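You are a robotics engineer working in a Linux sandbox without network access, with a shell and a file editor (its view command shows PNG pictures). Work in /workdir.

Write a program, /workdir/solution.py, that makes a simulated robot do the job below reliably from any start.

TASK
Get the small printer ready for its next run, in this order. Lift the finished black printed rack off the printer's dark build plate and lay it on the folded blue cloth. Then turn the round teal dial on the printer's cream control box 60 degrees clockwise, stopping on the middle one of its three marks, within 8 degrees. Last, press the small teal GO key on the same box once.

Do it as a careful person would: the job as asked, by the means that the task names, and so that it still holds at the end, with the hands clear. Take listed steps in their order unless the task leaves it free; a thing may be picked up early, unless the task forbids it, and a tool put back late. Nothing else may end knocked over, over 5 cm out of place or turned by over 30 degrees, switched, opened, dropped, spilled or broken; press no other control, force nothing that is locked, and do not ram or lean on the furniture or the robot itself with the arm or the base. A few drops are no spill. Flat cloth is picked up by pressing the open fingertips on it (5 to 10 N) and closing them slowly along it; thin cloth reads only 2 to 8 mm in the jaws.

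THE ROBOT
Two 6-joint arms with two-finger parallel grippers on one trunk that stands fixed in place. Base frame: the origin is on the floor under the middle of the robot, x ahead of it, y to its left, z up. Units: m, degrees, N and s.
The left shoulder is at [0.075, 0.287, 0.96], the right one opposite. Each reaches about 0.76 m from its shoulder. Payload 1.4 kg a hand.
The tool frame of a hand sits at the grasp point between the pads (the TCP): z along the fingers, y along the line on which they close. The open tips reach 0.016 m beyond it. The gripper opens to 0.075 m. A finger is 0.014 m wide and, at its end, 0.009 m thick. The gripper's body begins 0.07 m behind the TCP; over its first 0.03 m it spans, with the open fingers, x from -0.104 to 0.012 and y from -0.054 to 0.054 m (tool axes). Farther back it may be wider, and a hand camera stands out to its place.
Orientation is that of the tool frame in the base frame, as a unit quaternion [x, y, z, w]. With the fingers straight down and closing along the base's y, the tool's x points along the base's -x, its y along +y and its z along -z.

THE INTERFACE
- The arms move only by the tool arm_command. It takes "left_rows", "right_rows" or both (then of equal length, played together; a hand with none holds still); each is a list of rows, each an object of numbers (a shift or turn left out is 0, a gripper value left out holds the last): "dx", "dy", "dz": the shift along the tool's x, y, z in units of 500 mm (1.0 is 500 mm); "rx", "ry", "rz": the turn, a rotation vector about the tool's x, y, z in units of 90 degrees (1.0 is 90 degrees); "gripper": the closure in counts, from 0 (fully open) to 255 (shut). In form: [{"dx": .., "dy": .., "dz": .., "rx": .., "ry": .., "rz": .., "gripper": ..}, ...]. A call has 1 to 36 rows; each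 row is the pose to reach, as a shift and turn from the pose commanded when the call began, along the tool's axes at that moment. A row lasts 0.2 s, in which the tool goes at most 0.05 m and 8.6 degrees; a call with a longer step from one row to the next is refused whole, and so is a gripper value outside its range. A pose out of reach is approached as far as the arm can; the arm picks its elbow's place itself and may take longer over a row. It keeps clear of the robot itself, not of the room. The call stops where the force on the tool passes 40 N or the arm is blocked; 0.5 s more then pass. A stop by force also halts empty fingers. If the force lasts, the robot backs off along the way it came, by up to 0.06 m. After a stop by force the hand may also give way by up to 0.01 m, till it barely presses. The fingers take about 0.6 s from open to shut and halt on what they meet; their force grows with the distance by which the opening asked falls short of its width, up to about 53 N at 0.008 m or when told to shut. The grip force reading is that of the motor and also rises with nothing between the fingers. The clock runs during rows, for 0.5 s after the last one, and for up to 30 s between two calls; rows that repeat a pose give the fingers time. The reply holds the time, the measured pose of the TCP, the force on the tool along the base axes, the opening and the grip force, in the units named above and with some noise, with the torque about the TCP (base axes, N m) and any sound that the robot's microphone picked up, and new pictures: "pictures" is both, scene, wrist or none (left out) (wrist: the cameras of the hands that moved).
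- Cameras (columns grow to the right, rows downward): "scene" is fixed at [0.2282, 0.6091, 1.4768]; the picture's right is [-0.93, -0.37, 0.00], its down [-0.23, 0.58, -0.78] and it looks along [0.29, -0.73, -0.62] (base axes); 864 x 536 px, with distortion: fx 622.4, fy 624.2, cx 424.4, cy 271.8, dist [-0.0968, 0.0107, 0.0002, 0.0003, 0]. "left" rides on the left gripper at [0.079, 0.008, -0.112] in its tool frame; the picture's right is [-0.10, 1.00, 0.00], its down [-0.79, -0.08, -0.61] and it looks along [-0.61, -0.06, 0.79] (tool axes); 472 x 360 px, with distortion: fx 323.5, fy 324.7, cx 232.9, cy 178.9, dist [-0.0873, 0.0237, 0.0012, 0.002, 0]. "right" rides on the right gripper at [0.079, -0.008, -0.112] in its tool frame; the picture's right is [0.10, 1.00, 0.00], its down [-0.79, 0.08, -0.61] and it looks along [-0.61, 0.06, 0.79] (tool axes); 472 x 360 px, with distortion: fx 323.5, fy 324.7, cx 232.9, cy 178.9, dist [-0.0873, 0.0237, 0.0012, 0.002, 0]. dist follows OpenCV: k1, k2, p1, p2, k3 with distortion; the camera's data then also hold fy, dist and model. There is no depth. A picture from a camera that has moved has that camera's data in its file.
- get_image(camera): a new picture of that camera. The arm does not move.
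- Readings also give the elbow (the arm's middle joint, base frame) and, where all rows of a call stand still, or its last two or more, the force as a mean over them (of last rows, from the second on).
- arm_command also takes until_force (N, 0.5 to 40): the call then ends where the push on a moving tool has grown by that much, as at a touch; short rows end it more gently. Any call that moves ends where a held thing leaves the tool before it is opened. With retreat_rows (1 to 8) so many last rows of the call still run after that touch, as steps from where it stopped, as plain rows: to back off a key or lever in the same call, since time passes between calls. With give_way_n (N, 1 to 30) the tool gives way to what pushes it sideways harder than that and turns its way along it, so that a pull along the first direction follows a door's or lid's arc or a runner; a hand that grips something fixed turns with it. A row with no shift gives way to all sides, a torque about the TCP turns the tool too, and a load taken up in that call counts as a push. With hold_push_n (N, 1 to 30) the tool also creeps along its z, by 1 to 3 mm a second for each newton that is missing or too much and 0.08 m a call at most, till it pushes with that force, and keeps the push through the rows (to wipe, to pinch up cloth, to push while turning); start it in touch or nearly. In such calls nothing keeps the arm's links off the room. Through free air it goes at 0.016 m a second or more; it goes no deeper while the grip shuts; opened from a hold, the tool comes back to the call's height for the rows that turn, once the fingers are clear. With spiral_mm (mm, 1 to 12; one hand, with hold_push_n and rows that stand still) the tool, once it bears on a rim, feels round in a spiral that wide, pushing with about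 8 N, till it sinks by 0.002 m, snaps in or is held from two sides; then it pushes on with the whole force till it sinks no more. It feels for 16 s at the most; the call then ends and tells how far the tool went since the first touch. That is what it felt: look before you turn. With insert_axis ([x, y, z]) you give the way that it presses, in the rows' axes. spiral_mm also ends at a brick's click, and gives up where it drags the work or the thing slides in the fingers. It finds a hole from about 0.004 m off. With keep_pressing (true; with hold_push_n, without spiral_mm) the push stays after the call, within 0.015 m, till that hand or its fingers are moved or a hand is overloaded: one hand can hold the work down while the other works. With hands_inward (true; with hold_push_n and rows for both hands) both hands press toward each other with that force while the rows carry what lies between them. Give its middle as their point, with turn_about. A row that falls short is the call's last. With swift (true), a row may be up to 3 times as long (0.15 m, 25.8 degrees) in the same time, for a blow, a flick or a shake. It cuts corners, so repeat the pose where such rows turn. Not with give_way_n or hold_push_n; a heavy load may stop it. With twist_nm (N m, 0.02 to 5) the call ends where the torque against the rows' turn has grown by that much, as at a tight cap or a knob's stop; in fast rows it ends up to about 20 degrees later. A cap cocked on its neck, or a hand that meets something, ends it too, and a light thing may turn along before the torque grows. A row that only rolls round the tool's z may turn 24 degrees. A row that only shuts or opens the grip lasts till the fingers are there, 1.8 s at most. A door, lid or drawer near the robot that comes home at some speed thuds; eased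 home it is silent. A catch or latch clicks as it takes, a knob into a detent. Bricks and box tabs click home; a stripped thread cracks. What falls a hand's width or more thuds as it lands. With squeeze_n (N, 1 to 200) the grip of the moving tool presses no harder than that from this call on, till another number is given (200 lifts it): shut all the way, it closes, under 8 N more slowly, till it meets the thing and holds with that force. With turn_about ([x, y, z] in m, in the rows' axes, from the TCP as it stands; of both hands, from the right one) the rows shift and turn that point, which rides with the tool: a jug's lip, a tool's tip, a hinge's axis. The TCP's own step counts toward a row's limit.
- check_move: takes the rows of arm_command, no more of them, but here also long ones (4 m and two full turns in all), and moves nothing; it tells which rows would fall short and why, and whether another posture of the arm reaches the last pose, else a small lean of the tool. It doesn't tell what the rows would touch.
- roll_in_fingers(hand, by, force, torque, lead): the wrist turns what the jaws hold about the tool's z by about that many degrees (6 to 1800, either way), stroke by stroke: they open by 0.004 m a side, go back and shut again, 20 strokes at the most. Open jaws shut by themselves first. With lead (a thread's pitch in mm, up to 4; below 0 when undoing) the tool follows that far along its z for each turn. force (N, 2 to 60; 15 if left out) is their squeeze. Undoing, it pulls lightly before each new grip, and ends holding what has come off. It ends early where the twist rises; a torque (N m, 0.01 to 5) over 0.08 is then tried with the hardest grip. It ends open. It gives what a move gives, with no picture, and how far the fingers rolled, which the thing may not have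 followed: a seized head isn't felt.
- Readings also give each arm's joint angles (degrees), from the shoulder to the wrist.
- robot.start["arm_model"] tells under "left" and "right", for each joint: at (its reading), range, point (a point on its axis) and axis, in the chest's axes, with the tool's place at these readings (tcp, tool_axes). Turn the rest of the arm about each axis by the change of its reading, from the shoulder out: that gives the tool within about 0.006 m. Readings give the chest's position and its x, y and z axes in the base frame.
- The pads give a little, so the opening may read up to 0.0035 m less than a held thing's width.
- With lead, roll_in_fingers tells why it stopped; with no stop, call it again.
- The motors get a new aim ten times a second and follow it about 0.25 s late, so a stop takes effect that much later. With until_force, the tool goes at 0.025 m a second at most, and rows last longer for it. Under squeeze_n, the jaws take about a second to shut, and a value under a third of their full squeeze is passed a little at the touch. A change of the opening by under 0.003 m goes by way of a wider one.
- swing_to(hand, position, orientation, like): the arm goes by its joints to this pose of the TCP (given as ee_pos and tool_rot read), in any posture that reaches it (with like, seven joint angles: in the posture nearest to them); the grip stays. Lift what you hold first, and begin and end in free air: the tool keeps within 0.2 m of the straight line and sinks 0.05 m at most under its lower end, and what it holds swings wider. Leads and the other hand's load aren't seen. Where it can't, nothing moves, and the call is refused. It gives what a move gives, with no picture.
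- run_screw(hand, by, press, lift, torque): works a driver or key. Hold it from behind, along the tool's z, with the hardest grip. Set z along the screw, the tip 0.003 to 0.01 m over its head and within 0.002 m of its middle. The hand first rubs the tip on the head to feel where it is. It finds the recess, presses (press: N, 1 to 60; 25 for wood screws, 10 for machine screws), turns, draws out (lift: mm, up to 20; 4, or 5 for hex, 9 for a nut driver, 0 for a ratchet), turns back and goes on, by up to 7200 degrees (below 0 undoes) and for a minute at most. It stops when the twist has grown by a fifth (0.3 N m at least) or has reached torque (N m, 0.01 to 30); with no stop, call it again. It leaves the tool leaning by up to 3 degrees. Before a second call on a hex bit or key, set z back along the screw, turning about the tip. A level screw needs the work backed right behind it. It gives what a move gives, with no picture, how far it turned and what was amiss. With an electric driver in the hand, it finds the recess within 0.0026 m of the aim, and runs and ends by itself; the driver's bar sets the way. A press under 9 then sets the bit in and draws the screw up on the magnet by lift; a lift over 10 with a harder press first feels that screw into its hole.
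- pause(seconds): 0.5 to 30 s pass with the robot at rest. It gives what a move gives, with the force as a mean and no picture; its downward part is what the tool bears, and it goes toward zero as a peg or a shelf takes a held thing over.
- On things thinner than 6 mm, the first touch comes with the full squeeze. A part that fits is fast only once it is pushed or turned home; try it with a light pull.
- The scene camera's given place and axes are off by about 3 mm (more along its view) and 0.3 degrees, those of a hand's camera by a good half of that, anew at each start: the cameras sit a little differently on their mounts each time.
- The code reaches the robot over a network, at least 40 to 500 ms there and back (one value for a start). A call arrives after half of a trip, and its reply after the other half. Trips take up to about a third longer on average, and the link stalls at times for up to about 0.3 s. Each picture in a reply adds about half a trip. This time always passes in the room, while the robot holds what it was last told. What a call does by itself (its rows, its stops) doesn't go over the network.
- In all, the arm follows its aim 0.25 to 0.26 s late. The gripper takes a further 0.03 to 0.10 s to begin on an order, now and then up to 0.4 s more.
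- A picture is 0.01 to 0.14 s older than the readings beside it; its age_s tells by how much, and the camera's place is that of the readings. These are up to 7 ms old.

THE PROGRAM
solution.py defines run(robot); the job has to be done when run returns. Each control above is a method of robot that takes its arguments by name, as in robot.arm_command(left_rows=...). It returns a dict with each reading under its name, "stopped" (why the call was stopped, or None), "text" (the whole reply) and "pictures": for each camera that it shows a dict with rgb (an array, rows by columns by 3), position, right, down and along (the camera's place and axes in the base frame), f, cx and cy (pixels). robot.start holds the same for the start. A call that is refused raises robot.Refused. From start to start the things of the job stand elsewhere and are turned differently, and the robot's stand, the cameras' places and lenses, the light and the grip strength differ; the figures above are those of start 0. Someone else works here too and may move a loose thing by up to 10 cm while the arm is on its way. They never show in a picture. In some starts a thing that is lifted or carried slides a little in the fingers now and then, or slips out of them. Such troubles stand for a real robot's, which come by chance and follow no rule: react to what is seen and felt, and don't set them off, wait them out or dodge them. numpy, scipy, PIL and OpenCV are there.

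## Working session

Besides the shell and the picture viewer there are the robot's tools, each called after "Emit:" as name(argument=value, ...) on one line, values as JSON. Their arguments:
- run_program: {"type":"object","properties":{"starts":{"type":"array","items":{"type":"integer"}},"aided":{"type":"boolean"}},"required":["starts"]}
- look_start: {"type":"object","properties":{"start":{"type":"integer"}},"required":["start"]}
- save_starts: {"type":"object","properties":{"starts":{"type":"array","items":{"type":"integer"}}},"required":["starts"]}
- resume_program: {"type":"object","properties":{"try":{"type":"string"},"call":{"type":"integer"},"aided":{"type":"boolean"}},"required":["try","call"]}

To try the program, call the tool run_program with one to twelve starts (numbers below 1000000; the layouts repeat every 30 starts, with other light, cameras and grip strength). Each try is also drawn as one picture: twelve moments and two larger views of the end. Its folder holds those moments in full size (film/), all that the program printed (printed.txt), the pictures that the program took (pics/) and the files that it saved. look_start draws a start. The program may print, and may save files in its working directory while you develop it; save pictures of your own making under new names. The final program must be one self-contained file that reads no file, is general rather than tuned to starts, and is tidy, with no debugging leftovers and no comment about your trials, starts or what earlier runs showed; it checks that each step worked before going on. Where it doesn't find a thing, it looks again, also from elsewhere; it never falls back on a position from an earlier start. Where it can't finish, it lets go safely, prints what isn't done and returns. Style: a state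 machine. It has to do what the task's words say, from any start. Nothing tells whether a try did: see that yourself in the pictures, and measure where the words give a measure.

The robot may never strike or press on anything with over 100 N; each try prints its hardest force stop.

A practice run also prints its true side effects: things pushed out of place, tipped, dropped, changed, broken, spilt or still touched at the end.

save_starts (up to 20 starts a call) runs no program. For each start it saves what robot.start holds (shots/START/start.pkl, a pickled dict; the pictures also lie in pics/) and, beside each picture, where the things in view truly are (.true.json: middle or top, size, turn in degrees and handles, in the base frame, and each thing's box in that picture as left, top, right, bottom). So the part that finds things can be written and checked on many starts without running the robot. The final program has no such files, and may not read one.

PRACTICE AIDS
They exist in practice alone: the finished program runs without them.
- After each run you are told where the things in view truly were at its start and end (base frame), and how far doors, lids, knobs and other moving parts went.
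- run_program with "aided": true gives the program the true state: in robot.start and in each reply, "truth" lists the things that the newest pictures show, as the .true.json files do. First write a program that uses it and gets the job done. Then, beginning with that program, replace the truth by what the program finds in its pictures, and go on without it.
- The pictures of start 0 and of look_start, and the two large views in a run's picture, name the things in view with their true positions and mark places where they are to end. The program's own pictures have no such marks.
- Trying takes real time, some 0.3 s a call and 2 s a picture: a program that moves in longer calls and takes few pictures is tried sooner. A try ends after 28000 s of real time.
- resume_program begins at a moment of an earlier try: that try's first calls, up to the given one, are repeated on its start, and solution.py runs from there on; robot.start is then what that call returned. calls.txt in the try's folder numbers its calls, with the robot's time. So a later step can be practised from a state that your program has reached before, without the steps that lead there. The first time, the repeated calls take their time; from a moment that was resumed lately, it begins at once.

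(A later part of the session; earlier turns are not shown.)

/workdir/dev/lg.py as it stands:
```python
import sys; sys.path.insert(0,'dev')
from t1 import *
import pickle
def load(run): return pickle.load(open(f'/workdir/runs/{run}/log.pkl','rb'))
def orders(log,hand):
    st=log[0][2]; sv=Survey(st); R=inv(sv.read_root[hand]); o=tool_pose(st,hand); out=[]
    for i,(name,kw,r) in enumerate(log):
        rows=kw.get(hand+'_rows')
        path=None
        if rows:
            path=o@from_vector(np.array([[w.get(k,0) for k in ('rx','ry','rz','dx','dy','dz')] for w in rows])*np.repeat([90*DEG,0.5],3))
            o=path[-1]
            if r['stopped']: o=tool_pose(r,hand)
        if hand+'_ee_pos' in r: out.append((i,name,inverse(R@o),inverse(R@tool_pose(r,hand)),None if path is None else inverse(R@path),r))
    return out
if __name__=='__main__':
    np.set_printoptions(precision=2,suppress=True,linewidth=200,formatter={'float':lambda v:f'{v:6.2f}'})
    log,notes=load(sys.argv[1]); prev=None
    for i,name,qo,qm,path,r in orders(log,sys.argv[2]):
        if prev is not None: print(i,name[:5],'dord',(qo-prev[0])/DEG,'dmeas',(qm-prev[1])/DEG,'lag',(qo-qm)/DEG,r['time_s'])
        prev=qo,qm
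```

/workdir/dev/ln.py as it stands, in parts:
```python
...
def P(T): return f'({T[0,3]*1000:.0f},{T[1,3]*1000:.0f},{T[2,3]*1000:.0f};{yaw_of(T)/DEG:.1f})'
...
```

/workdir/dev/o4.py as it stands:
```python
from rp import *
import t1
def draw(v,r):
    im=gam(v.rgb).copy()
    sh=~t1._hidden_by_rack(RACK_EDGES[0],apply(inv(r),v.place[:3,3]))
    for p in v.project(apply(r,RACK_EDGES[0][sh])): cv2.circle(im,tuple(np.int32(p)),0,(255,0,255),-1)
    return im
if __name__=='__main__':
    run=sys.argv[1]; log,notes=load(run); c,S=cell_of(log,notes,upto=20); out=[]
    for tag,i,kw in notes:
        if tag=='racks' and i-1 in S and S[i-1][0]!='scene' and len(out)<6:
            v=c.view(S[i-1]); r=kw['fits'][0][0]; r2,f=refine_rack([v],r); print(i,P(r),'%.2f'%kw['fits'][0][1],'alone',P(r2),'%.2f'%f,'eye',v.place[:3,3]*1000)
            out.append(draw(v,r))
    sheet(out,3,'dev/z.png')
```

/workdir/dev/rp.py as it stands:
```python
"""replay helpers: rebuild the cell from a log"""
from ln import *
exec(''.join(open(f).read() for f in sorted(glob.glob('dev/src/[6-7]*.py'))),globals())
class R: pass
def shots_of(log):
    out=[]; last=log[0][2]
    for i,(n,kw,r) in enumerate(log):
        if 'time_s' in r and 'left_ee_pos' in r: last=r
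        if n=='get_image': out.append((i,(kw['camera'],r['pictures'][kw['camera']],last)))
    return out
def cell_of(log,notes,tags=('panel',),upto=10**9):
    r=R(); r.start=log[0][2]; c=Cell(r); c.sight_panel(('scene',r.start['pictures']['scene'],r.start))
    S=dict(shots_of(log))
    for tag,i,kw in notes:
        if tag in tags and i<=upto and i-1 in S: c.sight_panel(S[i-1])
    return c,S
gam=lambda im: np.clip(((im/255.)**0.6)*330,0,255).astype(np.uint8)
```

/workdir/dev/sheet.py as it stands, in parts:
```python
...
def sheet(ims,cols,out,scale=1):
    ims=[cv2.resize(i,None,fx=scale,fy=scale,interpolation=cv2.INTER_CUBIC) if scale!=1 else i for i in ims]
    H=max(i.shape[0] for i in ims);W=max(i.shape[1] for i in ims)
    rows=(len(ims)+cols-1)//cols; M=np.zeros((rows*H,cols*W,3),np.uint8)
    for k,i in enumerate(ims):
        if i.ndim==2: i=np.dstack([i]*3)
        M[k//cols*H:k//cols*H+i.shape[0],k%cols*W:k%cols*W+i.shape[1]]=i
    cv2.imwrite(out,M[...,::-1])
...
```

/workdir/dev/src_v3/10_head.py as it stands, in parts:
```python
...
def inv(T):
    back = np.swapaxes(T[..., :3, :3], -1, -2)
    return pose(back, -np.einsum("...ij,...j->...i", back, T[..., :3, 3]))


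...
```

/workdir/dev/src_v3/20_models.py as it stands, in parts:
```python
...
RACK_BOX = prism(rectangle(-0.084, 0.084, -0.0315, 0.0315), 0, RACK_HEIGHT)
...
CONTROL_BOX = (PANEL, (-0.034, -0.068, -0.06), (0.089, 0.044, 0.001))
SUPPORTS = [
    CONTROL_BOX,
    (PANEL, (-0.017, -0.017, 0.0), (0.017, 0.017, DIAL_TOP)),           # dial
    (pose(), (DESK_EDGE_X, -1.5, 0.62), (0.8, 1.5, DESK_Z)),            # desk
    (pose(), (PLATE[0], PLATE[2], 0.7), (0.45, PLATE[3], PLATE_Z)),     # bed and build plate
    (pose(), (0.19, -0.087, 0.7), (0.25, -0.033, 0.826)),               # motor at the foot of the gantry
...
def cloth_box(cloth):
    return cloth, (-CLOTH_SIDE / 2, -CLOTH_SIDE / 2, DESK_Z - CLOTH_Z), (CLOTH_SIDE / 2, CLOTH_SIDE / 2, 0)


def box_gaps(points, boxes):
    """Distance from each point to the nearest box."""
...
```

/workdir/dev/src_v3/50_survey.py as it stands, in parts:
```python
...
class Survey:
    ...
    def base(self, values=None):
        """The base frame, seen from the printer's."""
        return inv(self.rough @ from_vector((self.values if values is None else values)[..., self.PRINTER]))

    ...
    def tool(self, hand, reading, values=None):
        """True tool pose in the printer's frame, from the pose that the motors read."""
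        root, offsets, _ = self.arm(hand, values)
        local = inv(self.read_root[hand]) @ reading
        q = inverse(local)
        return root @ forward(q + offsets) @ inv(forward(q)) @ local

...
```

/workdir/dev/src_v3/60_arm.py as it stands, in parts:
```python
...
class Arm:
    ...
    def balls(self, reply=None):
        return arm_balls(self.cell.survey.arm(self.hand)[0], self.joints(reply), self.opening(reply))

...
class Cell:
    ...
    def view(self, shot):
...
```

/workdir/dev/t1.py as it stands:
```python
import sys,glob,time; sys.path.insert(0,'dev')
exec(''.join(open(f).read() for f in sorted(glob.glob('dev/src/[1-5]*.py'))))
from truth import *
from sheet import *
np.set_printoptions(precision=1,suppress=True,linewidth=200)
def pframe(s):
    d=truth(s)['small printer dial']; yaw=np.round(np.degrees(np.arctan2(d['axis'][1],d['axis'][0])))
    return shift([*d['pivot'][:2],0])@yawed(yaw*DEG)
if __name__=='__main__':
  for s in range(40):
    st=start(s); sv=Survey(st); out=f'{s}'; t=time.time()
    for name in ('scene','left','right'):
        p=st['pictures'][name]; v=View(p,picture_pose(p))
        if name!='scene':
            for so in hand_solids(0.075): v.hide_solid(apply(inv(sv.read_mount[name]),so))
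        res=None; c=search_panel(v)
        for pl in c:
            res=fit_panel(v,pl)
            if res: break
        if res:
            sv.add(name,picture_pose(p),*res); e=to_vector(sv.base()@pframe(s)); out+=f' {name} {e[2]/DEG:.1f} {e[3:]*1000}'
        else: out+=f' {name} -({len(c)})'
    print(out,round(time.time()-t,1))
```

```bash
cd /workdir; cat dev/src/80_job.py
```

```text
# ---------------------------------------------------------------- the job

class Job:
    """The state machine: each state does one step, checks it and returns the state that follows."""
    STEPS = ("lay the rack on the cloth", "turn the dial to its middle mark", "press GO")
    MOST_VISITS = 10            # of any one state
    PANEL_SIGHTINGS = 4         # with a hand's camera, before that hand touches anything
    ON_CLOTH = 0.035            # how far the rack may end from the middle of the cloth

    def __init__(self, robot):
        self.cell = Cell(robot)
        self.arm = self.cell.arms["right"]      # the arm at work; the other one is parked
        self.steps_done = 0
        self.rack_hint = ON_PLATE               # where to look for the rack first
        self.dropped_at = None                  # the rack's pose when it slipped out, until it is set down again
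        self.doubted = None                     # a pose of the rack that a check has called into question
        self.taken_at = None                    # the tool's pose when it took the rack
        self.before_go = None                   # clicks heard and the display's text before the first stroke on GO

    def run(self):
        state, visits = self.find_printer, Counter()
        while state:
            visits[state] += 1
            state = self.attempt(state) if visits[state] <= self.MOST_VISITS else self.give_up()
        undone = self.STEPS[self.steps_done:]
        print("Not done: " + "; ".join(undone) if undone else "The printer is ready.")

    def attempt(self, state):
        try:
            return state()
        except (Trouble, self.cell.robot.Refused) as trouble:
            print(f"{state.__name__}: {trouble}")
            note('trouble', text=str(trouble))
            return self.recover

    def next_step(self):
        if not self.cell.survey.sightings:
            return self.find_printer
        return (self.find_things, self.turn_dial, self.press_go, self.clear_away)[self.steps_done]

    # Looking.

    def look_at(self, targets, earlier, near, far, room=0.04):
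        """A hand picture of the first target that can be looked at.

        It is taken from above, or from a place unlike the earlier ones, to which it is added.
        """
        options = (self.cell.viewpoints(self.arm, target, near, far + farther, lowest * DEG, room)
                   for target in targets for farther, lowest in ((0, 40), (0.15, 25)))
        q, bearings = next((option for option in options if len(option[0])), (None, None))
        if q is None:
            raise Trouble("there is no place to look from")
        places = np.c_[q, 4 * bearings]
        distances = [np.linalg.norm(places - other, axis=1) for other in earlier]
        merit = np.min(distances, 0) if earlier else 8 * bearings[:, 2]
        best = np.argmax(merit - 0.5 * np.linalg.norm(q - self.arm.joints(), axis=1))
        earlier.append(places[best])
        self.arm.travel(q[best])
        return self.cell.shoot(self.arm.hand)[0]

    def panel_views(self, most):
        """Views of the control panel from ever new places."""
        earlier = []
        for _ in range(most):
            view = self.cell.sight_panel(self.look_at([PANEL_MIDDLE], earlier, 0.20, 0.28))
            note('panel', ok=view is not None)
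            if view:
                yield view

    def read_panel(self, read, most):
        """What a function reads off the first view of the panel in which it can, or None."""
        return next((value for value in map(read, self.panel_views(most)) if value is not None), None)

    def locate_cloth(self):
        cell, earlier = self.cell, []
        shots = cell.shoot("scene")
        for y in (0.23, 0.23, 0.33, 0.13, None):
            evidence = cloth_evidence([cell.view(shot) for shot in shots])
            cloth = search_cloth(evidence)
            match = cloth_match(evidence, cloth)
            note('cloth', cloth=cloth, match=match)
            if match > (0.72 if len(shots) < 3 else 0.35):
                cell.cloth = cloth
                return
            if y is not None:
                targets = [cloth[:3, 3]] * int(match > 0.15) + [(0, y, DESK_Z), (0, 0.1, DESK_Z)]
                shots.append(self.look_at(targets, earlier, 0.28, 0.38))
        raise Trouble("the cloth is not to be seen")

    def likeliest_rack(self, views, guesses=()):
        """The rack's pose by these pictures, and how well it fits them."""
        cloth, dropped = self.cell.cloth, self.dropped_at is not None
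        fits = [refine_rack(views, rack) for rack in [*guesses, *search_rack(views, shift(PLATE_Z * Z), PLATE)]]
        if dropped or (len(views) > 1 and max(fit for _, fit in fits) < 0.55):
            racks = search_rack(views, shift(DESK_Z * Z), (DESK_EDGE_X, 0.16, -0.1, 0.5))
            racks += search_rack(views, cloth, (-0.08, 0.08, -0.08, 0.08))
            if dropped and len(views) > 1:
                racks += search_fallen_rack(views, self.dropped_at, SUPPORTS + [cloth_box(cloth)])
            fits += [refine_rack(views, rack) for rack in racks]
        note('racks', fits=sorted(fits, key=lambda fit: -fit[1])[:2])
        return max(fits, key=lambda fit: fit[1] + 0.05 * lies_level(fit[0]))

    def locate_rack(self):
        """Look from several places until the pictures agree on the rack."""
        cell, earlier = self.cell, []
        views = [cell.view(shot) for shot in cell.shoot("scene")]
        rack, fit = self.likeliest_rack(views)
        for place in [self.rack_hint] * 3 + [ON_PLATE, PANEL_MIDDLE, cell.cloth[:3, 3]]:
            before, targets = rack, [rack[:3, 3]] * int(fit > 0.5) + [place, PANEL_MIDDLE]
            views = views[-2:] + [cell.view(self.look_at(targets, earlier, 0.22, 0.32))]
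            rack, fit = self.likeliest_rack(views, [before])
            if fit > 0.5 and len(earlier) > 1 and apart(rack, before) < 0.008:
                cell.rack, self.rack_hint = rack, rack[:3, 3]
                return
        raise Trouble("the rack is not to be seen")

    def rack_has_moved(self):
        rack = self.cell.rack
        if self.doubted is not None and apart(rack, self.doubted) < 0.01:
            return False
        scene, close_up = (self.cell.view(shot) for shot in self.cell.shoot("scene", self.arm.hand))
        seen, fit = max(self.likeliest_rack([scene], [rack]), refine_rack([close_up], rack), key=lambda fit: fit[1])
        note('hover', rack=rack, seen=seen, fit=fit, own=refine_rack([close_up], rack)[1])
        return fit < 0.45 or apart(seen, rack) > 0.015

    def cloth_has_moved(self):
        """Whether the cloth lies elsewhere than thought; if so, its pose is set right."""
        cell = self.cell
        evidence = cloth_evidence([cell.view(shot) for shot in cell.shoot("scene", self.arm.hand)])
        best = search_cloth(evidence)
        here, there = cloth_match(evidence, cell.cloth), cloth_match(evidence, best)
        note('overcloth', here=here, best=best, there=there, opening=self.arm.opening())
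        if there < here + 0.08:
            return False
        cell.cloth = best
        return True

    def rack_is_on_cloth(self):
        place = apply(inv(self.cell.cloth), self.cell.rack[:3, 3])
        return np.hypot(*place[:2]) < self.ON_CLOTH and abs(place[2]) < 0.03

    # Choosing the arm.

    def park(self, arm):
        """Fold an arm up beside the robot."""
        side = 1 if arm.hand == "left" else -1
        q = np.array([[side * azimuth, -15, 95, 70, 0, 0] for azimuth in (45, 30, 60, 15, 75)]) * DEG
        goal = q[np.minimum(arm.clearance(q), 0.06).argmax()]
        if abs(goal - arm.joints()).max() > 10 * DEG:
            arm.travel(goal)

    def work_with(self, arm):
        """Park the other arm and calibrate this one on the panel."""
        self.park(self.cell.partner(arm))
        self.arm = arm
        views = self.panel_views(3 * self.PANEL_SIGHTINGS)
        while self.cell.survey.count(arm.hand) < self.PANEL_SIGHTINGS:
            if next(views, None) is None:
                raise Trouble(f"the {arm.hand} camera does not make out the control panel")

    def ablest(self, plan):
        """The arm for which a plan scores best; the one at work keeps the job unless the other is much better."""
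        scores = {arm: plan(arm)[0] for arm in self.cell.arms.values()}
        if max(scores.values()) == NO_PLAN:
            raise Trouble("it is out of reach of both arms")
        return max(scores, key=lambda arm: scores[arm] + 0.5 * (arm is self.arm))

    def planned(self, plan):
        """Put the ablest arm to work and return its touch."""
        while self.ablest(plan) is not self.arm:
            self.work_with(self.cell.partner(self.arm))
        return plan(self.arm)[1]

    # Touching.

    def hover(self, touch):
        target = backed_off(touch, HOVER)
        if self.arm.load is None:
            self.arm.travel(self.arm.solve(target)[0])
        else:
            self.arm.carry(target)
        self.arm.settle(target)

    def line_up(self, touch):
        """From the hover down to just above the thing."""
        self.arm.line_up(backed_off(touch, 0.03))

    def rise(self, height=HOVER):
        """Lift the hand; a held rack that reaches in under the gantry is drawn out as well."""
        arm = self.arm
        target = backed_off(arm.tool(), height)
        if arm.load is not None:
            target = shift(min(0.195 - apply(target @ arm.load, RACK_BOX)[:, 0].max(), 0) * X) @ target
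        arm.trim = np.zeros(6)
        arm.glide(target, pace=0.3)

    def holding_rack(self):
        return self.arm.load is not None and 0.05 < self.arm.opening() < 0.071

    def set_down(self, touch):
        """From the hover: lower the rack until it bears, and let it go."""
        arm = self.arm
        self.line_up(touch)
        arm.land(above(touch, -0.003))
        note('down', height=-arm.miss(touch)[5], opening=arm.opening())
        if not self.holding_rack():
            raise Trouble("the rack has slipped out")
        arm.grip(FULL_OPENING)
        self.cell.rack, arm.load = touch @ arm.load, None
        self.rack_hint, self.dropped_at = self.cell.rack[:3, 3], None
        self.rise()

    def put_back(self):
        """Return a held rack to where it was taken."""
        if self.holding_rack():
            self.hover(self.taken_at)
            self.set_down(self.taken_at)

    def lower_rack(self):
        """Lower a held rack onto whatever is under it."""
        arm = self.arm
        while self.holding_rack() and arm.bearing() < 2 * arm.BEARING:
            arm.send(above(arm.order, np.array([-0.005, -0.01])))

    def let_go(self):
        """Open the hand and lift it clear."""
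        arm = self.arm
        if arm.load is not None:
            self.dropped_at, arm.load = arm.tool() @ arm.load, None
            self.rack_hint = self.dropped_at[:3, 3] * (1, 1, 0) + PANEL[:3, 3]
        if arm.opening() > 0.01:
            arm.grip(min(arm.opening() + 0.02, FULL_OPENING))
        if arm.clearance(arm.joints()) < 0.025:
            self.rise()
        arm.grip(FULL_OPENING)

    def stroke_key(self, touch):
        """Bear on the key in small steps until it clicks: a quick or a hard stroke makes it bounce."""
        cell, arm = self.cell, self.arm
        clicks = cell.clicks
        arm.grip(0)
        self.hover(touch)
        self.line_up(touch)
        arm.line_up(above(touch, 0.008))
        while cell.clicks == clicks and arm.bearing() < 0.03 and arm.miss(touch)[5] < 0.008:
            arm.send(above(arm.order, np.array([-0.003, -0.006])))
        note('press', bearing=arm.bearing(), tool=arm.tool(), touch=touch)
        self.rise()
        arm.grip(FULL_OPENING)

    # The states.

    def find_printer(self):
        cell = self.cell
        if cell.sight_panel(cell.shoot("scene")[0]):
            return self.find_things
        for arm in cell.arms.values():
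            self.park(cell.partner(arm))
            self.arm, earlier = arm, []
            for y in (0, 0.12, -0.12, 0.25, -0.25):
                shot = self.look_at([(0.53, y, 0.8)], earlier, 0.3, 0.42, room=0.02)
                if cell.sight_panel(shot) or cell.sight_panel(cell.shoot("scene")[0]):
                    return self.find_things
        raise Trouble("the control panel is not to be seen")

    def find_things(self):
        cell = self.cell
        self.work_with(self.arm)
        self.locate_cloth()
        self.locate_rack()
        if self.rack_is_on_cloth() and self.dropped_at is None:
            return self.check_rack
        arm = self.ablest(lambda arm: plan_pick(arm, upright(cell.rack), cell.cloth))
        if arm is not self.arm:
            self.work_with(arm)
            return self.find_things
        return self.pick_rack

    def pick_rack(self):
        cell, arm = self.cell, self.arm
        rack = upright(cell.rack)
        touch = rack @ plan_pick(arm, rack, cell.cloth)[1]
        arm.grip(FULL_OPENING)
        self.hover(touch)
        self.line_up(touch)
        if self.rack_has_moved():
            self.doubted = cell.rack
            raise Trouble("the rack is no longer where it was")
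        height = arm.land(above(touch, 0.002))
        note('down', height=height)
        if height > 0.009:
            raise Trouble("the fingers did not get down beside the rack")
        arm.grip(0)
        note('shut', opening=arm.opening(), tool=arm.tool(), touch=touch, grip=inv(rack) @ touch)
        self.taken_at = arm.tool()
        arm.load, cell.rack = inv(straightened(inv(rack) @ self.taken_at)), None
        if not self.holding_rack():
            raise Trouble("the fingers did not close on the rack")
        self.rise()
        return self.lay_rack

    def lay_rack(self):
        arm = self.arm
        if not self.holding_rack():
            raise Trouble("the rack has slipped out")
        scores, racks = plan_laying(arm, inv(arm.load)[None], self.cell.cloth)
        if scores[0] == NO_PLAN:
            self.put_back()
            raise Trouble("the cloth is out of reach with this grip")
        touch = racks[0] @ inv(arm.load)
        self.hover(touch)
        if self.cloth_has_moved():
            return self.lay_rack
        self.set_down(touch)
        return self.check_rack

    def check_rack(self):
        cell = self.cell
        views = [cell.view(self.look_at([cell.rack[:3, 3]], [], 0.25, 0.35)), cell.view(cell.shoot("scene")[0])]
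        cell.cloth = search_cloth(cloth_evidence(views))
        options = [cell.rack, cell.rack @ UPTURN, *search_rack(views, cell.cloth, (-0.05, 0.05, -0.05, 0.05))]
        rack, fit = max((refine_rack(views, rack) for rack in options), key=lambda fit: fit[1])
        note('laid', fit=fit, rack=rack, cloth=cell.cloth)
        if fit > 0.5:
            cell.rack = rack
        if fit <= 0.5 or not self.rack_is_on_cloth():
            raise Trouble("the rack does not lie on the middle of the cloth")
        self.steps_done = 1
        return self.turn_dial

    def turn_dial(self):
        angle = self.read_panel(pointer_angle, 6)
        note('pointer', angle=angle)
        if angle is None:
            raise Trouble("the dial's pointer is not to be seen")
        stroke = DIAL_MIDDLE_MARK - angle
        if abs(stroke) < 3 * DEG:
            self.steps_done = 2
            return self.press_go
        touch = self.planned(lambda arm: plan_dial(arm, stroke))
        arm = self.arm
        arm.grip(DIAL_OPENING)
        self.hover(touch)
        self.line_up(touch)
        height = arm.land(touch)
        note('down', height=height)
        if height > 0.004:
            raise Trouble("the fingers did not get down beside the dial")
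        arm.grip(0)
        note('shut', opening=arm.opening(), tool=arm.tool(), touch=touch)
        if abs(arm.opening() - 2 * DIAL_RADIUS) > 0.006:
            raise Trouble("the fingers did not close on the dial")
        arm.follow(on_dial(touch, np.linspace(0, stroke, 40)), pace=0.5)
        arm.relax()
        arm.grip(2 * DIAL_RADIUS + 0.01)
        self.rise()
        arm.grip(FULL_OPENING)
        return self.turn_dial

    def press_go(self):
        """Stroke the key unless its click or a new text on the display shows that it has been pressed."""
        cell = self.cell
        touch = self.planned(plan_key)
        if self.before_go is None:
            self.before_go = cell.clicks, self.read_panel(display_text, 3)
        else:
            clicks, text = self.before_go
            now = self.read_panel(display_text, 3)
            changed = text is not None and now is not None and text @ now < 0.65
            note('display', same=None if text is None or now is None else text @ now, clicks=cell.clicks - clicks)
            if changed or cell.clicks > clicks:
                self.steps_done = 3
                return self.clear_away
        self.stroke_key(touch)
        return self.press_go

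    def clear_away(self):
        self.park(self.arm)

    def recover(self):
        """Get the hand free and take up the open step again."""
        self.cell.wait()
        if not self.holding_rack():
            self.let_go()
            return self.next_step()
        if self.arm.clearance(self.arm.joints()) < 0.015:
            self.rise(0.03)
        return self.lay_rack

    def give_up(self):
        """Set down what is held and take the hand away; each part is tried even if the one before fails."""
        for part in (self.put_back, self.lower_rack, self.let_go, self.clear_away):
            self.attempt(part)


def run(robot):
    Job(robot).run()
```

```bash
cd /workdir; ls runs | tail -20; cat dev/o8.py; cat dev/ln.py; cat dev/t16.py
```

```text
030_start18
030_start22
030_start26
031_start12
031_start20
031_start22
031_start23
031_start29
031_start8
032_start11
032_start13
032_start21
032_start25
032_start27
033_start10
033_start14
033_start18
033_start26
033_start30
033_start36
from o4 import *
out=[]
for run,idx in (('033_start10',(71,74,85)),('033_start14',(58,74,101)),('033_start30',(68,72,89))):
    log,notes=load(run); c,S=cell_of(log,notes,upto=idx[0])
    for i in idx:
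        v=c.view(S[i-1]); kw=[k for t,j,k in notes if j==i][-1]; r=kw['rack'] if 'rack' in kw else kw['fits'][0][0]
        out.append(draw(v,r)); print(run,i,S[i-1][0],P(r),'pitch %.0f roll %.0f'%(np.degrees(np.arcsin(r[2,0])),np.degrees(np.arctan2(r[2,1],r[2,2]))))
sheet(out,3,'dev/z.png')
from lg import *
np.set_printoptions(precision=1,suppress=True,linewidth=220)
def P(T): return f'({T[0,3]*1000:.0f},{T[1,3]*1000:.0f},{T[2,3]*1000:.0f};{yaw_of(T)/DEG:.1f})'
def show(v):
    if isinstance(v,np.ndarray) and v.shape==(4,4): return P(v)
    if isinstance(v,(list,tuple)): return '['+' '.join(show(x) for x in v)+']'
    if isinstance(v,(float,np.floating)): return f'{v:.3f}'
    return str(v)
if __name__=='__main__':
  for run in sys.argv[1:]:
    log,notes=load(run); print('==',run)
    for tag,i,kw in notes:
        r=next(l[2] for l in log[i-1::-1] if 'time_s' in l[2]); extra=''
        if 'touch' in kw:
            d=kw.pop('tool'); t=kw.pop('touch'); extra=f"off {(d-t)[:3,3]*1000} F {r['left_wrist_force']} {r['right_wrist_force']}"
        print(i,r['time_s'],tag,' '.join(f'{k}={show(v)}' for k,v in kw.items()),extra)
    for i,(n,kw,r) in enumerate(log):
        if r.get('stopped') or any(w in r.get('text','').lower() for w in ('sound','click','beep','heard','thud')) and i: print(i,n,r.get('stopped'),[l for l in r['text'].split('\n') if any(w in l.lower() for w in ('sound','click','beep','heard','thud'))])
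from rp import *
log,notes=load(sys.argv[1]); c,S=cell_of(log,notes,upto=int(sys.argv[2]))
np.set_printoptions(precision=1,suppress=True,linewidth=220)
O={i:(qo,qm) for i,name,qo,qm,path,r in orders(log,'right')}
for i in range(int(sys.argv[2]),int(sys.argv[3])):
    n,kw,r=log[i]
    if 'right_ee_pos' not in r: continue
    T=inv(PANEL)@c.survey.tool('right',tool_pose(r,'right'))
    Oo=inv(PANEL)@c.survey.tool('right',c.survey.read_root['right']@forward(O[i][0]))
    print(i,n,len(kw.get('right_rows',[])),kw.get('right_rows',[{}])[0].get('gripper'),'tcp',T[:3,3]*1000,'order',Oo[:3,3]*1000,'y',T[:3,1]*10,'z',T[:3,2]*10,'F',r['right_wrist_force'],r['right_opening'],r['right_grasp_force'],bool(r['stopped']))
```

```bash
cd /workdir; python dev/ln.py 033_start10 | head -60; cat dev/o4.py; ls runs/033_start10 runs/033_start10/film; cat runs/033_start10/printed.txt | head -30
```

```text
== 033_start10
7 11.5 panel ok=True 
11 23.2 panel ok=True 
14 29.2 panel ok=True 
17 36.1 panel ok=True 
19 38.6 cloth cloth=(2,180,780;45.0) match=0.613 
22 44.5 cloth cloth=(4,184,780;45.0) match=0.899 
24 47.1 racks fits=[[(72,-190,850;-0.0) 0.631] [(-15,-264,850;90.2) 0.283]] 
27 54.2 racks fits=[[(72,-190,850;0.3) 0.765] [(72,-190,850;0.3) 0.765]] 
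31 69.5 racks fits=[[(72,-189,850;-0.3) 0.728] [(72,-189,850;-0.5) 0.727]] 
43 98.7 racks fits=[[(72,-186,850;-0.8) 0.656] [(209,-139,850;90.2) 0.391]] 
43 98.7 hover rack=(72,-189,850;-0.3) seen=(72,-186,850;-0.8) fit=0.656 own=0.538 
49 111.5 down height=0.001 
50 113.6 shut opening=0.062 grip=(-8,-0,16;-180.0) off [ 5.6 -1.7  2.7] F [0.9, 0.3, 0.4] [-7.9, -1.5, 1.6]
52 120.9 inject y=0.085 rack=(98,82,862;6.9) 
55 125.6 trouble text=injected drop 
59 130.8 cloth cloth=(2,188,780;45.0) match=0.045 
62 139.6 cloth cloth=(0,188,780;45.0) match=0.704 
66 151.3 cloth cloth=(-4,192,780;45.0) match=0.880 
68 153.9 racks fits=[[(-42,455,760;44.5) 0.449] [(63,-342,850;179.9) 0.383]] 
71 164.3 racks fits=[[(97,87,768;-3.3) 0.600] [(97,87,767;-3.4) 0.600]] 
74 196.8 racks fits=[[(96,87,771;-2.8) 0.610] [(96,87,771;-2.7) 0.609]] 
85 242.9 racks fits=[[(-52,445,760;44.1) 0.424] [(-15,-264,850;90.0) 0.302]] 
85 242.9 hover rack=(96,87,771;-2.8) seen=(99,87,771;-2.9) fit=0.551 own=0.551 
86 252.8 down height=0.026 
86 252.8 trouble text=the fingers did not get down beside the rack 
92 261.4 cloth cloth=(2,182,780;45.0) match=0.478 
95 268.7 cloth cloth=(0,186,780;45.0) match=0.866 
97 271.2 racks fits=[[(-15,-264,850;90.2) 0.305] [(-15,-191,850;89.9) 0.263]] 
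100 280.7 racks fits=[[(96,86,769;-2.8) 0.581] [(96,86,769;-2.9) 0.581]] 
104 315.3 racks fits=[[(96,87,771;-3.1) 0.598] [(96,87,771;-3.2) 0.598]] 
113 359.8 racks fits=[[(-53,445,760;45.4) 0.440] [(92,88,759;-4.6) 0.286]] 
113 359.8 hover rack=(96,87,771;-3.1) seen=(99,89,772;-1.1) fit=0.675 own=0.675 
114 369.9 down height=0.025 
114 369.9 trouble text=the fingers did not get down beside the rack 
120 378.5 cloth cloth=(2,182,780;45.0) match=0.437 
123 385.7 cloth cloth=(0,186,780;45.0) match=0.860 
125 388.3 racks fits=[[(-15,-264,850;90.0) 0.309] [(147,66,760;91.7) 0.220]] 
128 398.1 racks fits=[[(97,86,768;-2.5) 0.579] [(97,86,768;-2.8) 0.579]] 
132 430.9 racks fits=[[(96,87,771;-3.1) 0.597] [(96,87,771;-2.9) 0.597]] 
139 472.4 racks fits=[[(-52,445,760;43.8) 0.443] [(-15,-264,850;90.0) 0.302]] 
139 472.4 hover rack=(96,87,771;-3.1) seen=(99,86,771;-2.3) fit=0.767 own=0.767 
140 482.8 down height=0.024 
140 482.8 trouble text=the fingers did not get down beside the rack 
146 491.4 cloth cloth=(2,182,780;45.0) match=0.416 
149 498.7 cloth cloth=(0,186,780;45.0) match=0.860 
151 501.2 racks fits=[[(-15,-265,850;90.2) 0.301] [(54,-97,850;8.0) 0.222]] 
154 511.1 racks fits=[[(97,86,769;-2.7) 0.578] [(97,86,768;-2.5) 0.577]] 
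158 546.3 racks fits=[[(96,87,770;-2.8) 0.604] [(96,87,771;-3.0) 0.603]] 
171 596.1 racks fits=[[(-14,-264,850;90.2) 0.306] [(53,-98,850;8.2) 0.219]] 
171 596.1 hover rack=(96,87,770;-2.8) seen=(101,88,771;-0.9) fit=0.678 own=0.678 
172 605.4 down height=0.026 
172 605.4 trouble text=the fingers did not get down beside the rack 
178 614.1 cloth cloth=(2,182,780;45.0) match=0.432 
181 621.4 cloth cloth=(0,186,780;45.0) match=0.859 
183 624.0 racks fits=[[(-15,-264,850;90.2) 0.306] [(-15,-186,850;90.1) 0.271]] 
186 633.0 racks fits=[[(97,86,769;-2.5) 0.575] [(97,86,768;-2.4) 0.574]] 
190 667.6 racks fits=[[(96,87,771;-2.9) 0.605] [(96,87,770;-3.2) 0.605]] 
201 714.9 racks fits=[[(-51,446,760;44.7) 0.424] [(-14,-264,850;90.2) 0.298]] 
201 714.9 hover rack=(96,87,771;-2.9) seen=(99,89,772;-0.9) fit=0.690 own=0.690 
from rp import *
import t1
def draw(v,r):
    im=gam(v.rgb).copy()
    sh=~t1._hidden_by_rack(RACK_EDGES[0],apply(inv(r),v.place[:3,3]))
    for p in v.project(apply(r,RACK_EDGES[0][sh])): cv2.circle(im,tuple(np.int32(p)),0,(255,0,255),-1)
    return im
if __name__=='__main__':
    run=sys.argv[1]; log,notes=load(run); c,S=cell_of(log,notes,upto=20); out=[]
    for tag,i,kw in notes:
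        if tag=='racks' and i-1 in S and S[i-1][0]!='scene' and len(out)<6:
            v=c.view(S[i-1]); r=kw['fits'][0][0]; r2,f=refine_rack([v],r); print(i,P(r),'%.2f'%kw['fits'][0][1],'alone',P(r2),'%.2f'%f,'eye',v.place[:3,3]*1000)
            out.append(draw(v,r))
    sheet(out,3,'dev/z.png')
runs/033_start10:
calls.txt
film
film.png
log.pkl
pics
printed.txt
solution.py

runs/033_start10/film:
00_0s.png
01_45s.png
02_99s.png
03_154s.png
04_272s.png
05_473s.png
06_662s.png
07_743s.png
08_853s.png
09_971s.png
10_1086s.png
11_1214s.png
inject 0.085 [ 98.  82. 862.] 7
lay_rack: injected drop
pick_rack: the fingers did not get down beside the rack
pick_rack: the fingers did not get down beside the rack
pick_rack: the fingers did not get down beside the rack
pick_rack: the fingers did not get down beside the rack
pick_rack: the fingers did not get down beside the rack
pick_rack: the fingers did not get down beside the rack
pick_rack: the fingers did not get down beside the rack
pick_rack: the fingers did not get down beside the rack
pick_rack: the fingers did not get down beside the rack
Not done: lay the rack on the cloth; turn the dial to its middle mark; press GO
```

```bash
cd /workdir; cat > dev/o8.py <<'E'
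from o4 import *
out=[]
for run,idx in (('033_start10',(71,74,85)),('033_start14',(58,74,101)),('033_start30',(68,72,89))):
    log,notes=load(run); c,S=cell_of(log,notes,upto=idx[0])
    for i in idx:
        v=c.view(S[i-1]); ks=[k for t,j,k in notes if j==i and t in('racks','hover')]
        if not ks: print('none',run,i); continue
        kw=ks[-1]; r=kw['rack'] if 'rack' in kw else kw['fits'][0][0]
        out.append(draw(v,r)); print(run,i,S[i-1][0],P(r),'pitch %.0f roll %.0f'%(np.degrees(np.arcsin(r[2,0])),np.degrees(np.arctan2(r[2,1],r[2,2]))))
sheet(out,3,'dev/z.png')
E
python dev/o8.py; python dev/t16.py 033_start10 78 90; cat dev/rp.py
```

```text
033_start10 71 right (97,87,768;-3.3) pitch -6 roll 9
033_start10 74 right (96,87,771;-2.8) pitch -6 roll 11
033_start10 85 right (96,87,771;-2.8) pitch -6 roll 11
033_start14 58 right (83,107,760;11.0) pitch -1 roll 6
033_start14 74 right (83,107,759;10.8) pitch 0 roll 5
033_start14 101 right (83,108,760;10.1) pitch 0 roll 0
033_start30 68 right (114,58,791;-11.6) pitch 1 roll -60
033_start30 72 right (114,58,791;-11.5) pitch 0 roll -60
033_start30 89 right (113,54,794;-12.1) pitch -0 roll -86
78 arm_command 2 None tcp [25.6 83.8 17.6] order [20.1 84.6 12.1] y [3.7 9.3 0.2] z [ 5.1 -1.8 -8.4] F [-2.6, -1.7, 0.2] 0.0742 0.1 False
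79 arm_command 2 None tcp [25.4 83.4 17.4] order [18.5 85.1 11.4] y [3.7 9.3 0.3] z [ 5.1 -1.8 -8.4] F [-2.5, -3.2, 1.9] 0.0742 0.1 False
80 arm_command 2 None tcp [25.4 83.2 17.4] order [17.1 86.  10.8] y [3.7 9.3 0.3] z [ 5.1 -1.8 -8.4] F [-1.3, -1.2, 1.6] 0.0742 0.1 False
81 arm_command 2 None tcp [25.1 84.1 17.6] order [15.7 87.  10.1] y [3.7 9.3 0.2] z [ 5.1 -1.8 -8.4] F [-0.3, -0.2, 0.8] 0.0743 0.3 False
82 pause 0 None tcp [25.1 84.4 17.6] order [15.7 87.  10.1] y [3.7 9.3 0.2] z [ 5.1 -1.8 -8.4] F [1.1, -0.5, 0.4] 0.0742 0.0 False
85 arm_command 6 None tcp [25.  83.3 14.3] order [  8.7  91.3 -13.6] y [ 3.8  9.3 -0.1] z [ 5.1 -2.1 -8.3] F [-10.5, -7.6, 16.1] 0.0742 0.0 False
86 pause 0 None tcp [24.9 83.3 14.2] order [  8.7  91.3 -13.6] y [ 3.8  9.3 -0.1] z [ 5.1 -2.1 -8.3] F [-10.2, -7.1, 15.7] 0.0742 0.1 False
87 arm_command 2 0 tcp [24.9 83.3 14.2] order [  8.7  91.3 -13.6] y [ 3.8  9.3 -0.1] z [ 5.1 -2.1 -8.3] F [-9.9, -7.0, 15.6] 0.0742 0.1 False
88 arm_command 9 None tcp [34.6 80.3 54.4] order [39.8 77.6 61.6] y [ 3.8  9.2 -0.1] z [ 4.9 -2.1 -8.5] F [0.3, -0.3, -2.5] 0.0742 0.2 False
89 arm_command 2 0 tcp [34.8 80.3 54.5] order [39.8 77.6 61.6] y [ 3.8  9.2 -0.1] z [ 4.9 -2.1 -8.5] F [-1.0, 0.1, -4.0] 0.0742 0.0 False
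"""replay helpers: rebuild the cell from a log"""
from ln import *
exec(''.join(open(f).read() for f in sorted(glob.glob('dev/src/[6-7]*.py'))),globals())
class R: pass
def shots_of(log):
    out=[]; last=log[0][2]
    for i,(n,kw,r) in enumerate(log):
        if 'time_s' in r and 'left_ee_pos' in r: last=r
        if n=='get_image': out.append((i,(kw['camera'],r['pictures'][kw['camera']],last)))
    return out
def cell_of(log,notes,tags=('panel',),upto=10**9):
    r=R(); r.start=log[0][2]; c=Cell(r); c.sight_panel(('scene',r.start['pictures']['scene'],r.start))
    S=dict(shots_of(log))
    for tag,i,kw in notes:
        if tag in tags and i<=upto and i-1 in S: c.sight_panel(S[i-1])
    return c,S
gam=lambda im: np.clip(((im/255.)**0.6)*330,0,255).astype(np.uint8)
```

View /workdir/dev/z.png

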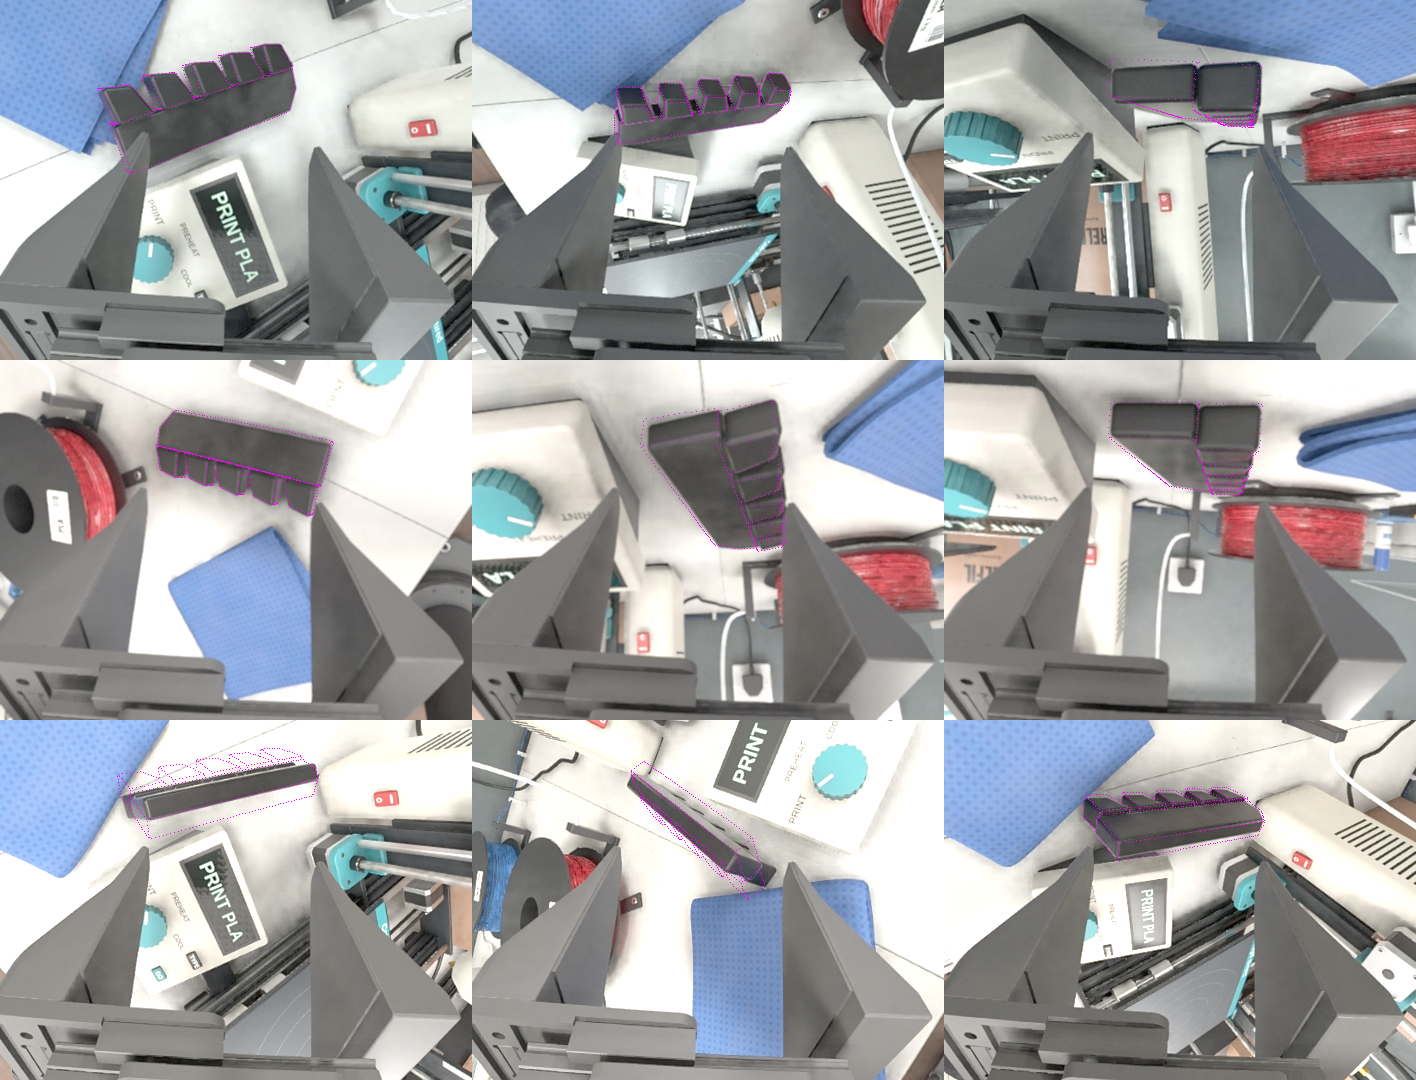

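```bash
cd /workdir; cat > dev/t18.py <<'E'
from rp import *
np.set_printoptions(precision=1,suppress=True,linewidth=220)
for run in sys.argv[1:]:
    log,notes=load(run)
    for tag,i,kw in notes:
        if tag=='down' and kw['height']>0.009:
            c,S=cell_of(log,notes,upto=20)
            k=i-1
            r=log[k][2]; r0=next(l[2] for l in log[k-1::-1] if l[0]=='pause'); r1=log[k+1][2]
            c.reply=r1; a=c.arms['right']; T=a.tool(); B=c.survey.base()[:3,:3]
            F=B@(np.array(r1['right_wrist_force'])-r0['right_wrist_force']); M=B@(np.array(r1['right_ft_torque'])-r0['right_ft_torque'])
            p=np.cross(F,M)/(F@F)
            cen,rad=a.balls(); cl=[k for t,j,k in notes if t=='cloth' and j<i][-1]['cloth']; rk=[k for t,j,k in notes if t=='hover' and j<=i][-1]['rack']
            g=box_gaps(cen,[CONTROL_BOX])-rad
            print(run,i,'tcp',T[:3,3]*1000,'x',T[:3,0]*10,'y',T[:3,1]*10,'z',T[:3,2]*10,'F',F,'M',M*10,'line (tool)',T[:3,:3].T@p*1000,T[:3,:3].T@F)
            print('   box gaps',g[:28]*1000)
            print('   rack gaps',(box_gaps(cen,[(rk,RACK_BOX.min(0),RACK_BOX.max(0))])-rad)[:8]*1000,'grip',P(inv(rk)@T),'cloth/desk',(box_gaps(cen,[cloth_box(cl),SUPPORTS[2]])-rad).min()*1000)
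E
python dev/t18.py 033_start10 033_start14 | head -40
```

```text
033_start10 86 tcp [ 18.6  83.3 820.9] x [-5.4  3.1 -7.8] y [3.6 9.3 1.2] z [ 7.6 -2.1 -6.1] F [-12.7   3.3  15.3] M [-4.2  4.9 -4.9] line (tool) [ 11.7 -38.2  -3.3] [ -4.1   0.4 -19.7]
   box gaps [  1.   69.3  -2.3  71.   23.9  85.7  45.8  84.4  48.3  75.9 102.4  67.8  87.8 110.3 113.  116.3 126.4  91.2 102.4 118.3 103.  133.  163.  123.5 111.3 116.9 117.1 419.4]
   rack gaps [18.  13.9 13.3  9.1 38.3 27.8 61.3 58.4] grip (-82,0,42;165.3) cloth/desk 31.84989702751967
033_start10 114 tcp [ 18.6  84.9 821.4] x [-6.   2.  -7.7] y [2.2 9.7 0.8] z [ 7.7 -1.3 -6.3] F [-14.1   2.7  13.9] M [-4.9  3.1 -5. ] line (tool) [  7.6 -37.6  -1.7] [ -1.7   0.6 -19.9]
   box gaps [  1.   74.   -2.1  75.   24.6  87.2  45.3  89.1  49.7  75.7 100.6  67.3  88.  109.5 113.2 120.  131.5  90.  103.6 119.8 103.1 132.9 162.7 123.9 104.4 111.7 113.7 419.4]
   rack gaps [17.9 14.  13.5  9.4 35.9 29.  60.6 58.6] grip (-82,-1,42;172.5) cloth/desk 30.299291687658883
033_start10 140 tcp [ 17.9  86.2 820.6] x [-6.5  1.9 -7.4] y [2.1 9.7 0.7] z [ 7.3 -1.2 -6.7] F [-10.3   3.7  13.4] M [-4.7  2.1 -3.9] line (tool) [  3.3 -36.8  -5.4] [ -2.5   2.3 -17. ]
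   box gaps [  0.4  75.6  -2.1  76.6  25.2  88.5  44.1  89.4  51.3  75.   97.7  68.9  87.5 106.9 114.4 120.  129.7  91.4 103.3 117.6 103.6 134.1 164.8 122.6 107.  114.4 116.4 418.7]
   rack gaps [16.5 13.1 12.2  8.9 36.2 29.9 59.7 57.9] grip (-83,-0,41;172.7) cloth/desk 28.69086888928474
033_start10 172 tcp [ 19.4  85.5 821.9] x [-6.1  2.  -7.7] y [2.1 9.7 0.8] z [ 7.7 -1.1 -6.3] F [-10.9   2.6  14.1] M [-3.9  4.3 -4. ] line (tool) [ 16.2 -35.1  -6.3] [ -3.8   1.4 -17.5]
   box gaps [  0.8  75.   -2.2  76.   24.3  88.   45.1  90.   49.3  75.3 100.1  67.2  87.9 109.4 113.7 120.8 132.3  90.2 103.8 120.2 103.1 132.8 162.6 123.9 103.5 111.1 113.3 419.3]
   rack gaps [18.2 15.5 13.6 11.  35.8 30.5 61.2 60. ] grip (-82,-0,43;172.6) cloth/desk 31.022821132324022
033_start10 202 tcp [ 19.5  85.4 821.7] x [-6.1  2.  -7.7] y [2.2 9.7 0.8] z [ 7.6 -1.2 -6.3] F [-12.3   3.6  14. ] M [-4.8  3.8 -4.8] line (tool) [ 11.4 -39.   -5.6] [ -2.6   1.9 -18.7]
   box gaps [  0.7  74.8  -2.3  75.8  24.4  87.9  45.   89.7  49.5  75.3 100.1  67.4  87.9 109.2 113.7 120.5 131.8  90.3 103.7 119.8 103.1 132.9 162.8 123.8 103.9 111.4 113.7 419.2]
   rack gaps [17.8 14.7 13.3 10.2 35.6 29.7 60.7 59.2] grip (-82,-0,42;172.7) cloth/desk 30.688890412839623
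033_start10 233 tcp [ 19.   85.7 821.4] x [-6.1  2.  -7.7] y [2.2 9.7 0.7] z [ 7.6 -1.2 -6.4] F [-11.4   3.5  13.5] M [-4.6  4.2 -4.5] line (tool) [ 14.3 -39.6  -6.4] [ -2.7   1.9 -17.7]
   box gaps [  0.9  74.9  -2.   75.9  24.7  88.   45.2  89.8  50.   75.7 100.3  67.8  88.1 109.2 113.9 120.6 131.7  90.6 103.9 119.8 103.4 133.2 163.2 123.9 104.7 112.2 114.3 419.2]
   rack gaps [17.9 14.4 13.4 10.  36.1 29.8 60.9 59. ] grip (-82,-0,42;172.7) cloth/desk 30.097784534119047
033_start10 260 tcp [ 18.5  84.3 822. ] x [-6.5  2.1 -7.3] y [2.2 9.7 0.9] z [ 7.3 -1.  -6.8] F [-10.4   3.2  11.3] M [-3.2  1.9 -4.1] line (tool) [  5.2 -34.5  -4.4] [ -0.9   1.9 -15.5]
   box gaps [  0.5  73.8  -2.3  74.9  25.4  87.   44.1  87.8  51.3  74.6  96.9  68.8  87.4 106.8 113.2 118.5 128.1  90.7 102.5 116.7 103.3 133.9 164.7 122.2 106.4 114.  116.2 418.7]
   rack gaps [17.7 14.  13.4  9.7 36.9 30.6 60.9 59. ] grip (-83,-1,43;172.5) cloth/desk 31.07861872219864
033_start10 287 tcp [ 18.9  84.2 820.9] x [-6.4  2.6 -7.2] y [2.8 9.5 0.9] z [ 7.1 -1.5 -6.8] F [-9.6  3.4 12.8] M [-4.7  4.4 -4.7] line (tool) [ 14.4 -45.9  -6.6] [ -2.2   1.6 -16.1]
   box gaps [  0.5  72.1  -2.3  73.6  25.6  86.6  44.   85.3  51.9  75.   97.2  69.7  87.1 106.  113.4 116.3 124.5  91.5 101.5 114.6 103.3 134.4 165.6 121.3 110.1 117.2 118.6 418.2]
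   rack gaps [16.9 12.7 12.5  8.4 37.2 29.1 60.  57.9] grip (-82,-1,42;168.4) cloth/desk 29.7158730222723
033_start10 320 tcp [ 19.2  86.4 823.3] x [-6.2  1.6 -7.7] y [1.4 9.9 0.9] z [ 7.7 -0.5 -6.3] F [-9.8  2.1 14.4] M [-4.7  3.5 -3.1] line (tool) [ 12.4 -34.9  -7.6] [ -4.7   2.  -16.8]
   box gaps [  1.   77.4  -1.6  78.   24.6  88.9  45.   92.6  49.3  74.8  99.2  67.1  88.3 109.7 113.9 122.9 135.6  90.  104.9 121.8 103.4 132.8 162.4 124.6 100.6 108.9 112.  419.4]
   rack gaps [18.1 16.5 13.6 12.1 35.  32.  61.6 60.6] grip (-82,0,44;176.8) cloth/desk 32.61617239123094
033_start14 75 tcp [  6.2  88.2 814.6] x [-8.3  1.9 -5.2] y [1.7 9.8 0.7] z [ 5.3 -0.3 -8.5] F [ 4.6 -0.5  8.2] M [-3.2  2.2 -2.2] line (tool) [  7.5 -20.4 -17.6] [-8.2  0.9 -4.5]
   box gaps [ -2.2  79.   -1.3  80.1  26.   90.   34.3  86.4  54.5  64.9  75.   71.8  79.2  87.3 115.5 113.9 114.6  92.8  95.6  99.5  98.6 131.8 165.4 108.3 121.4 127.  126.5 463.2]
   rack gaps [25.6 23.1 22.7 20.3 52.8 48.2 70.5 67.6] grip (-79,1,56;159.8) cloth/desk 21.989344219938783
```

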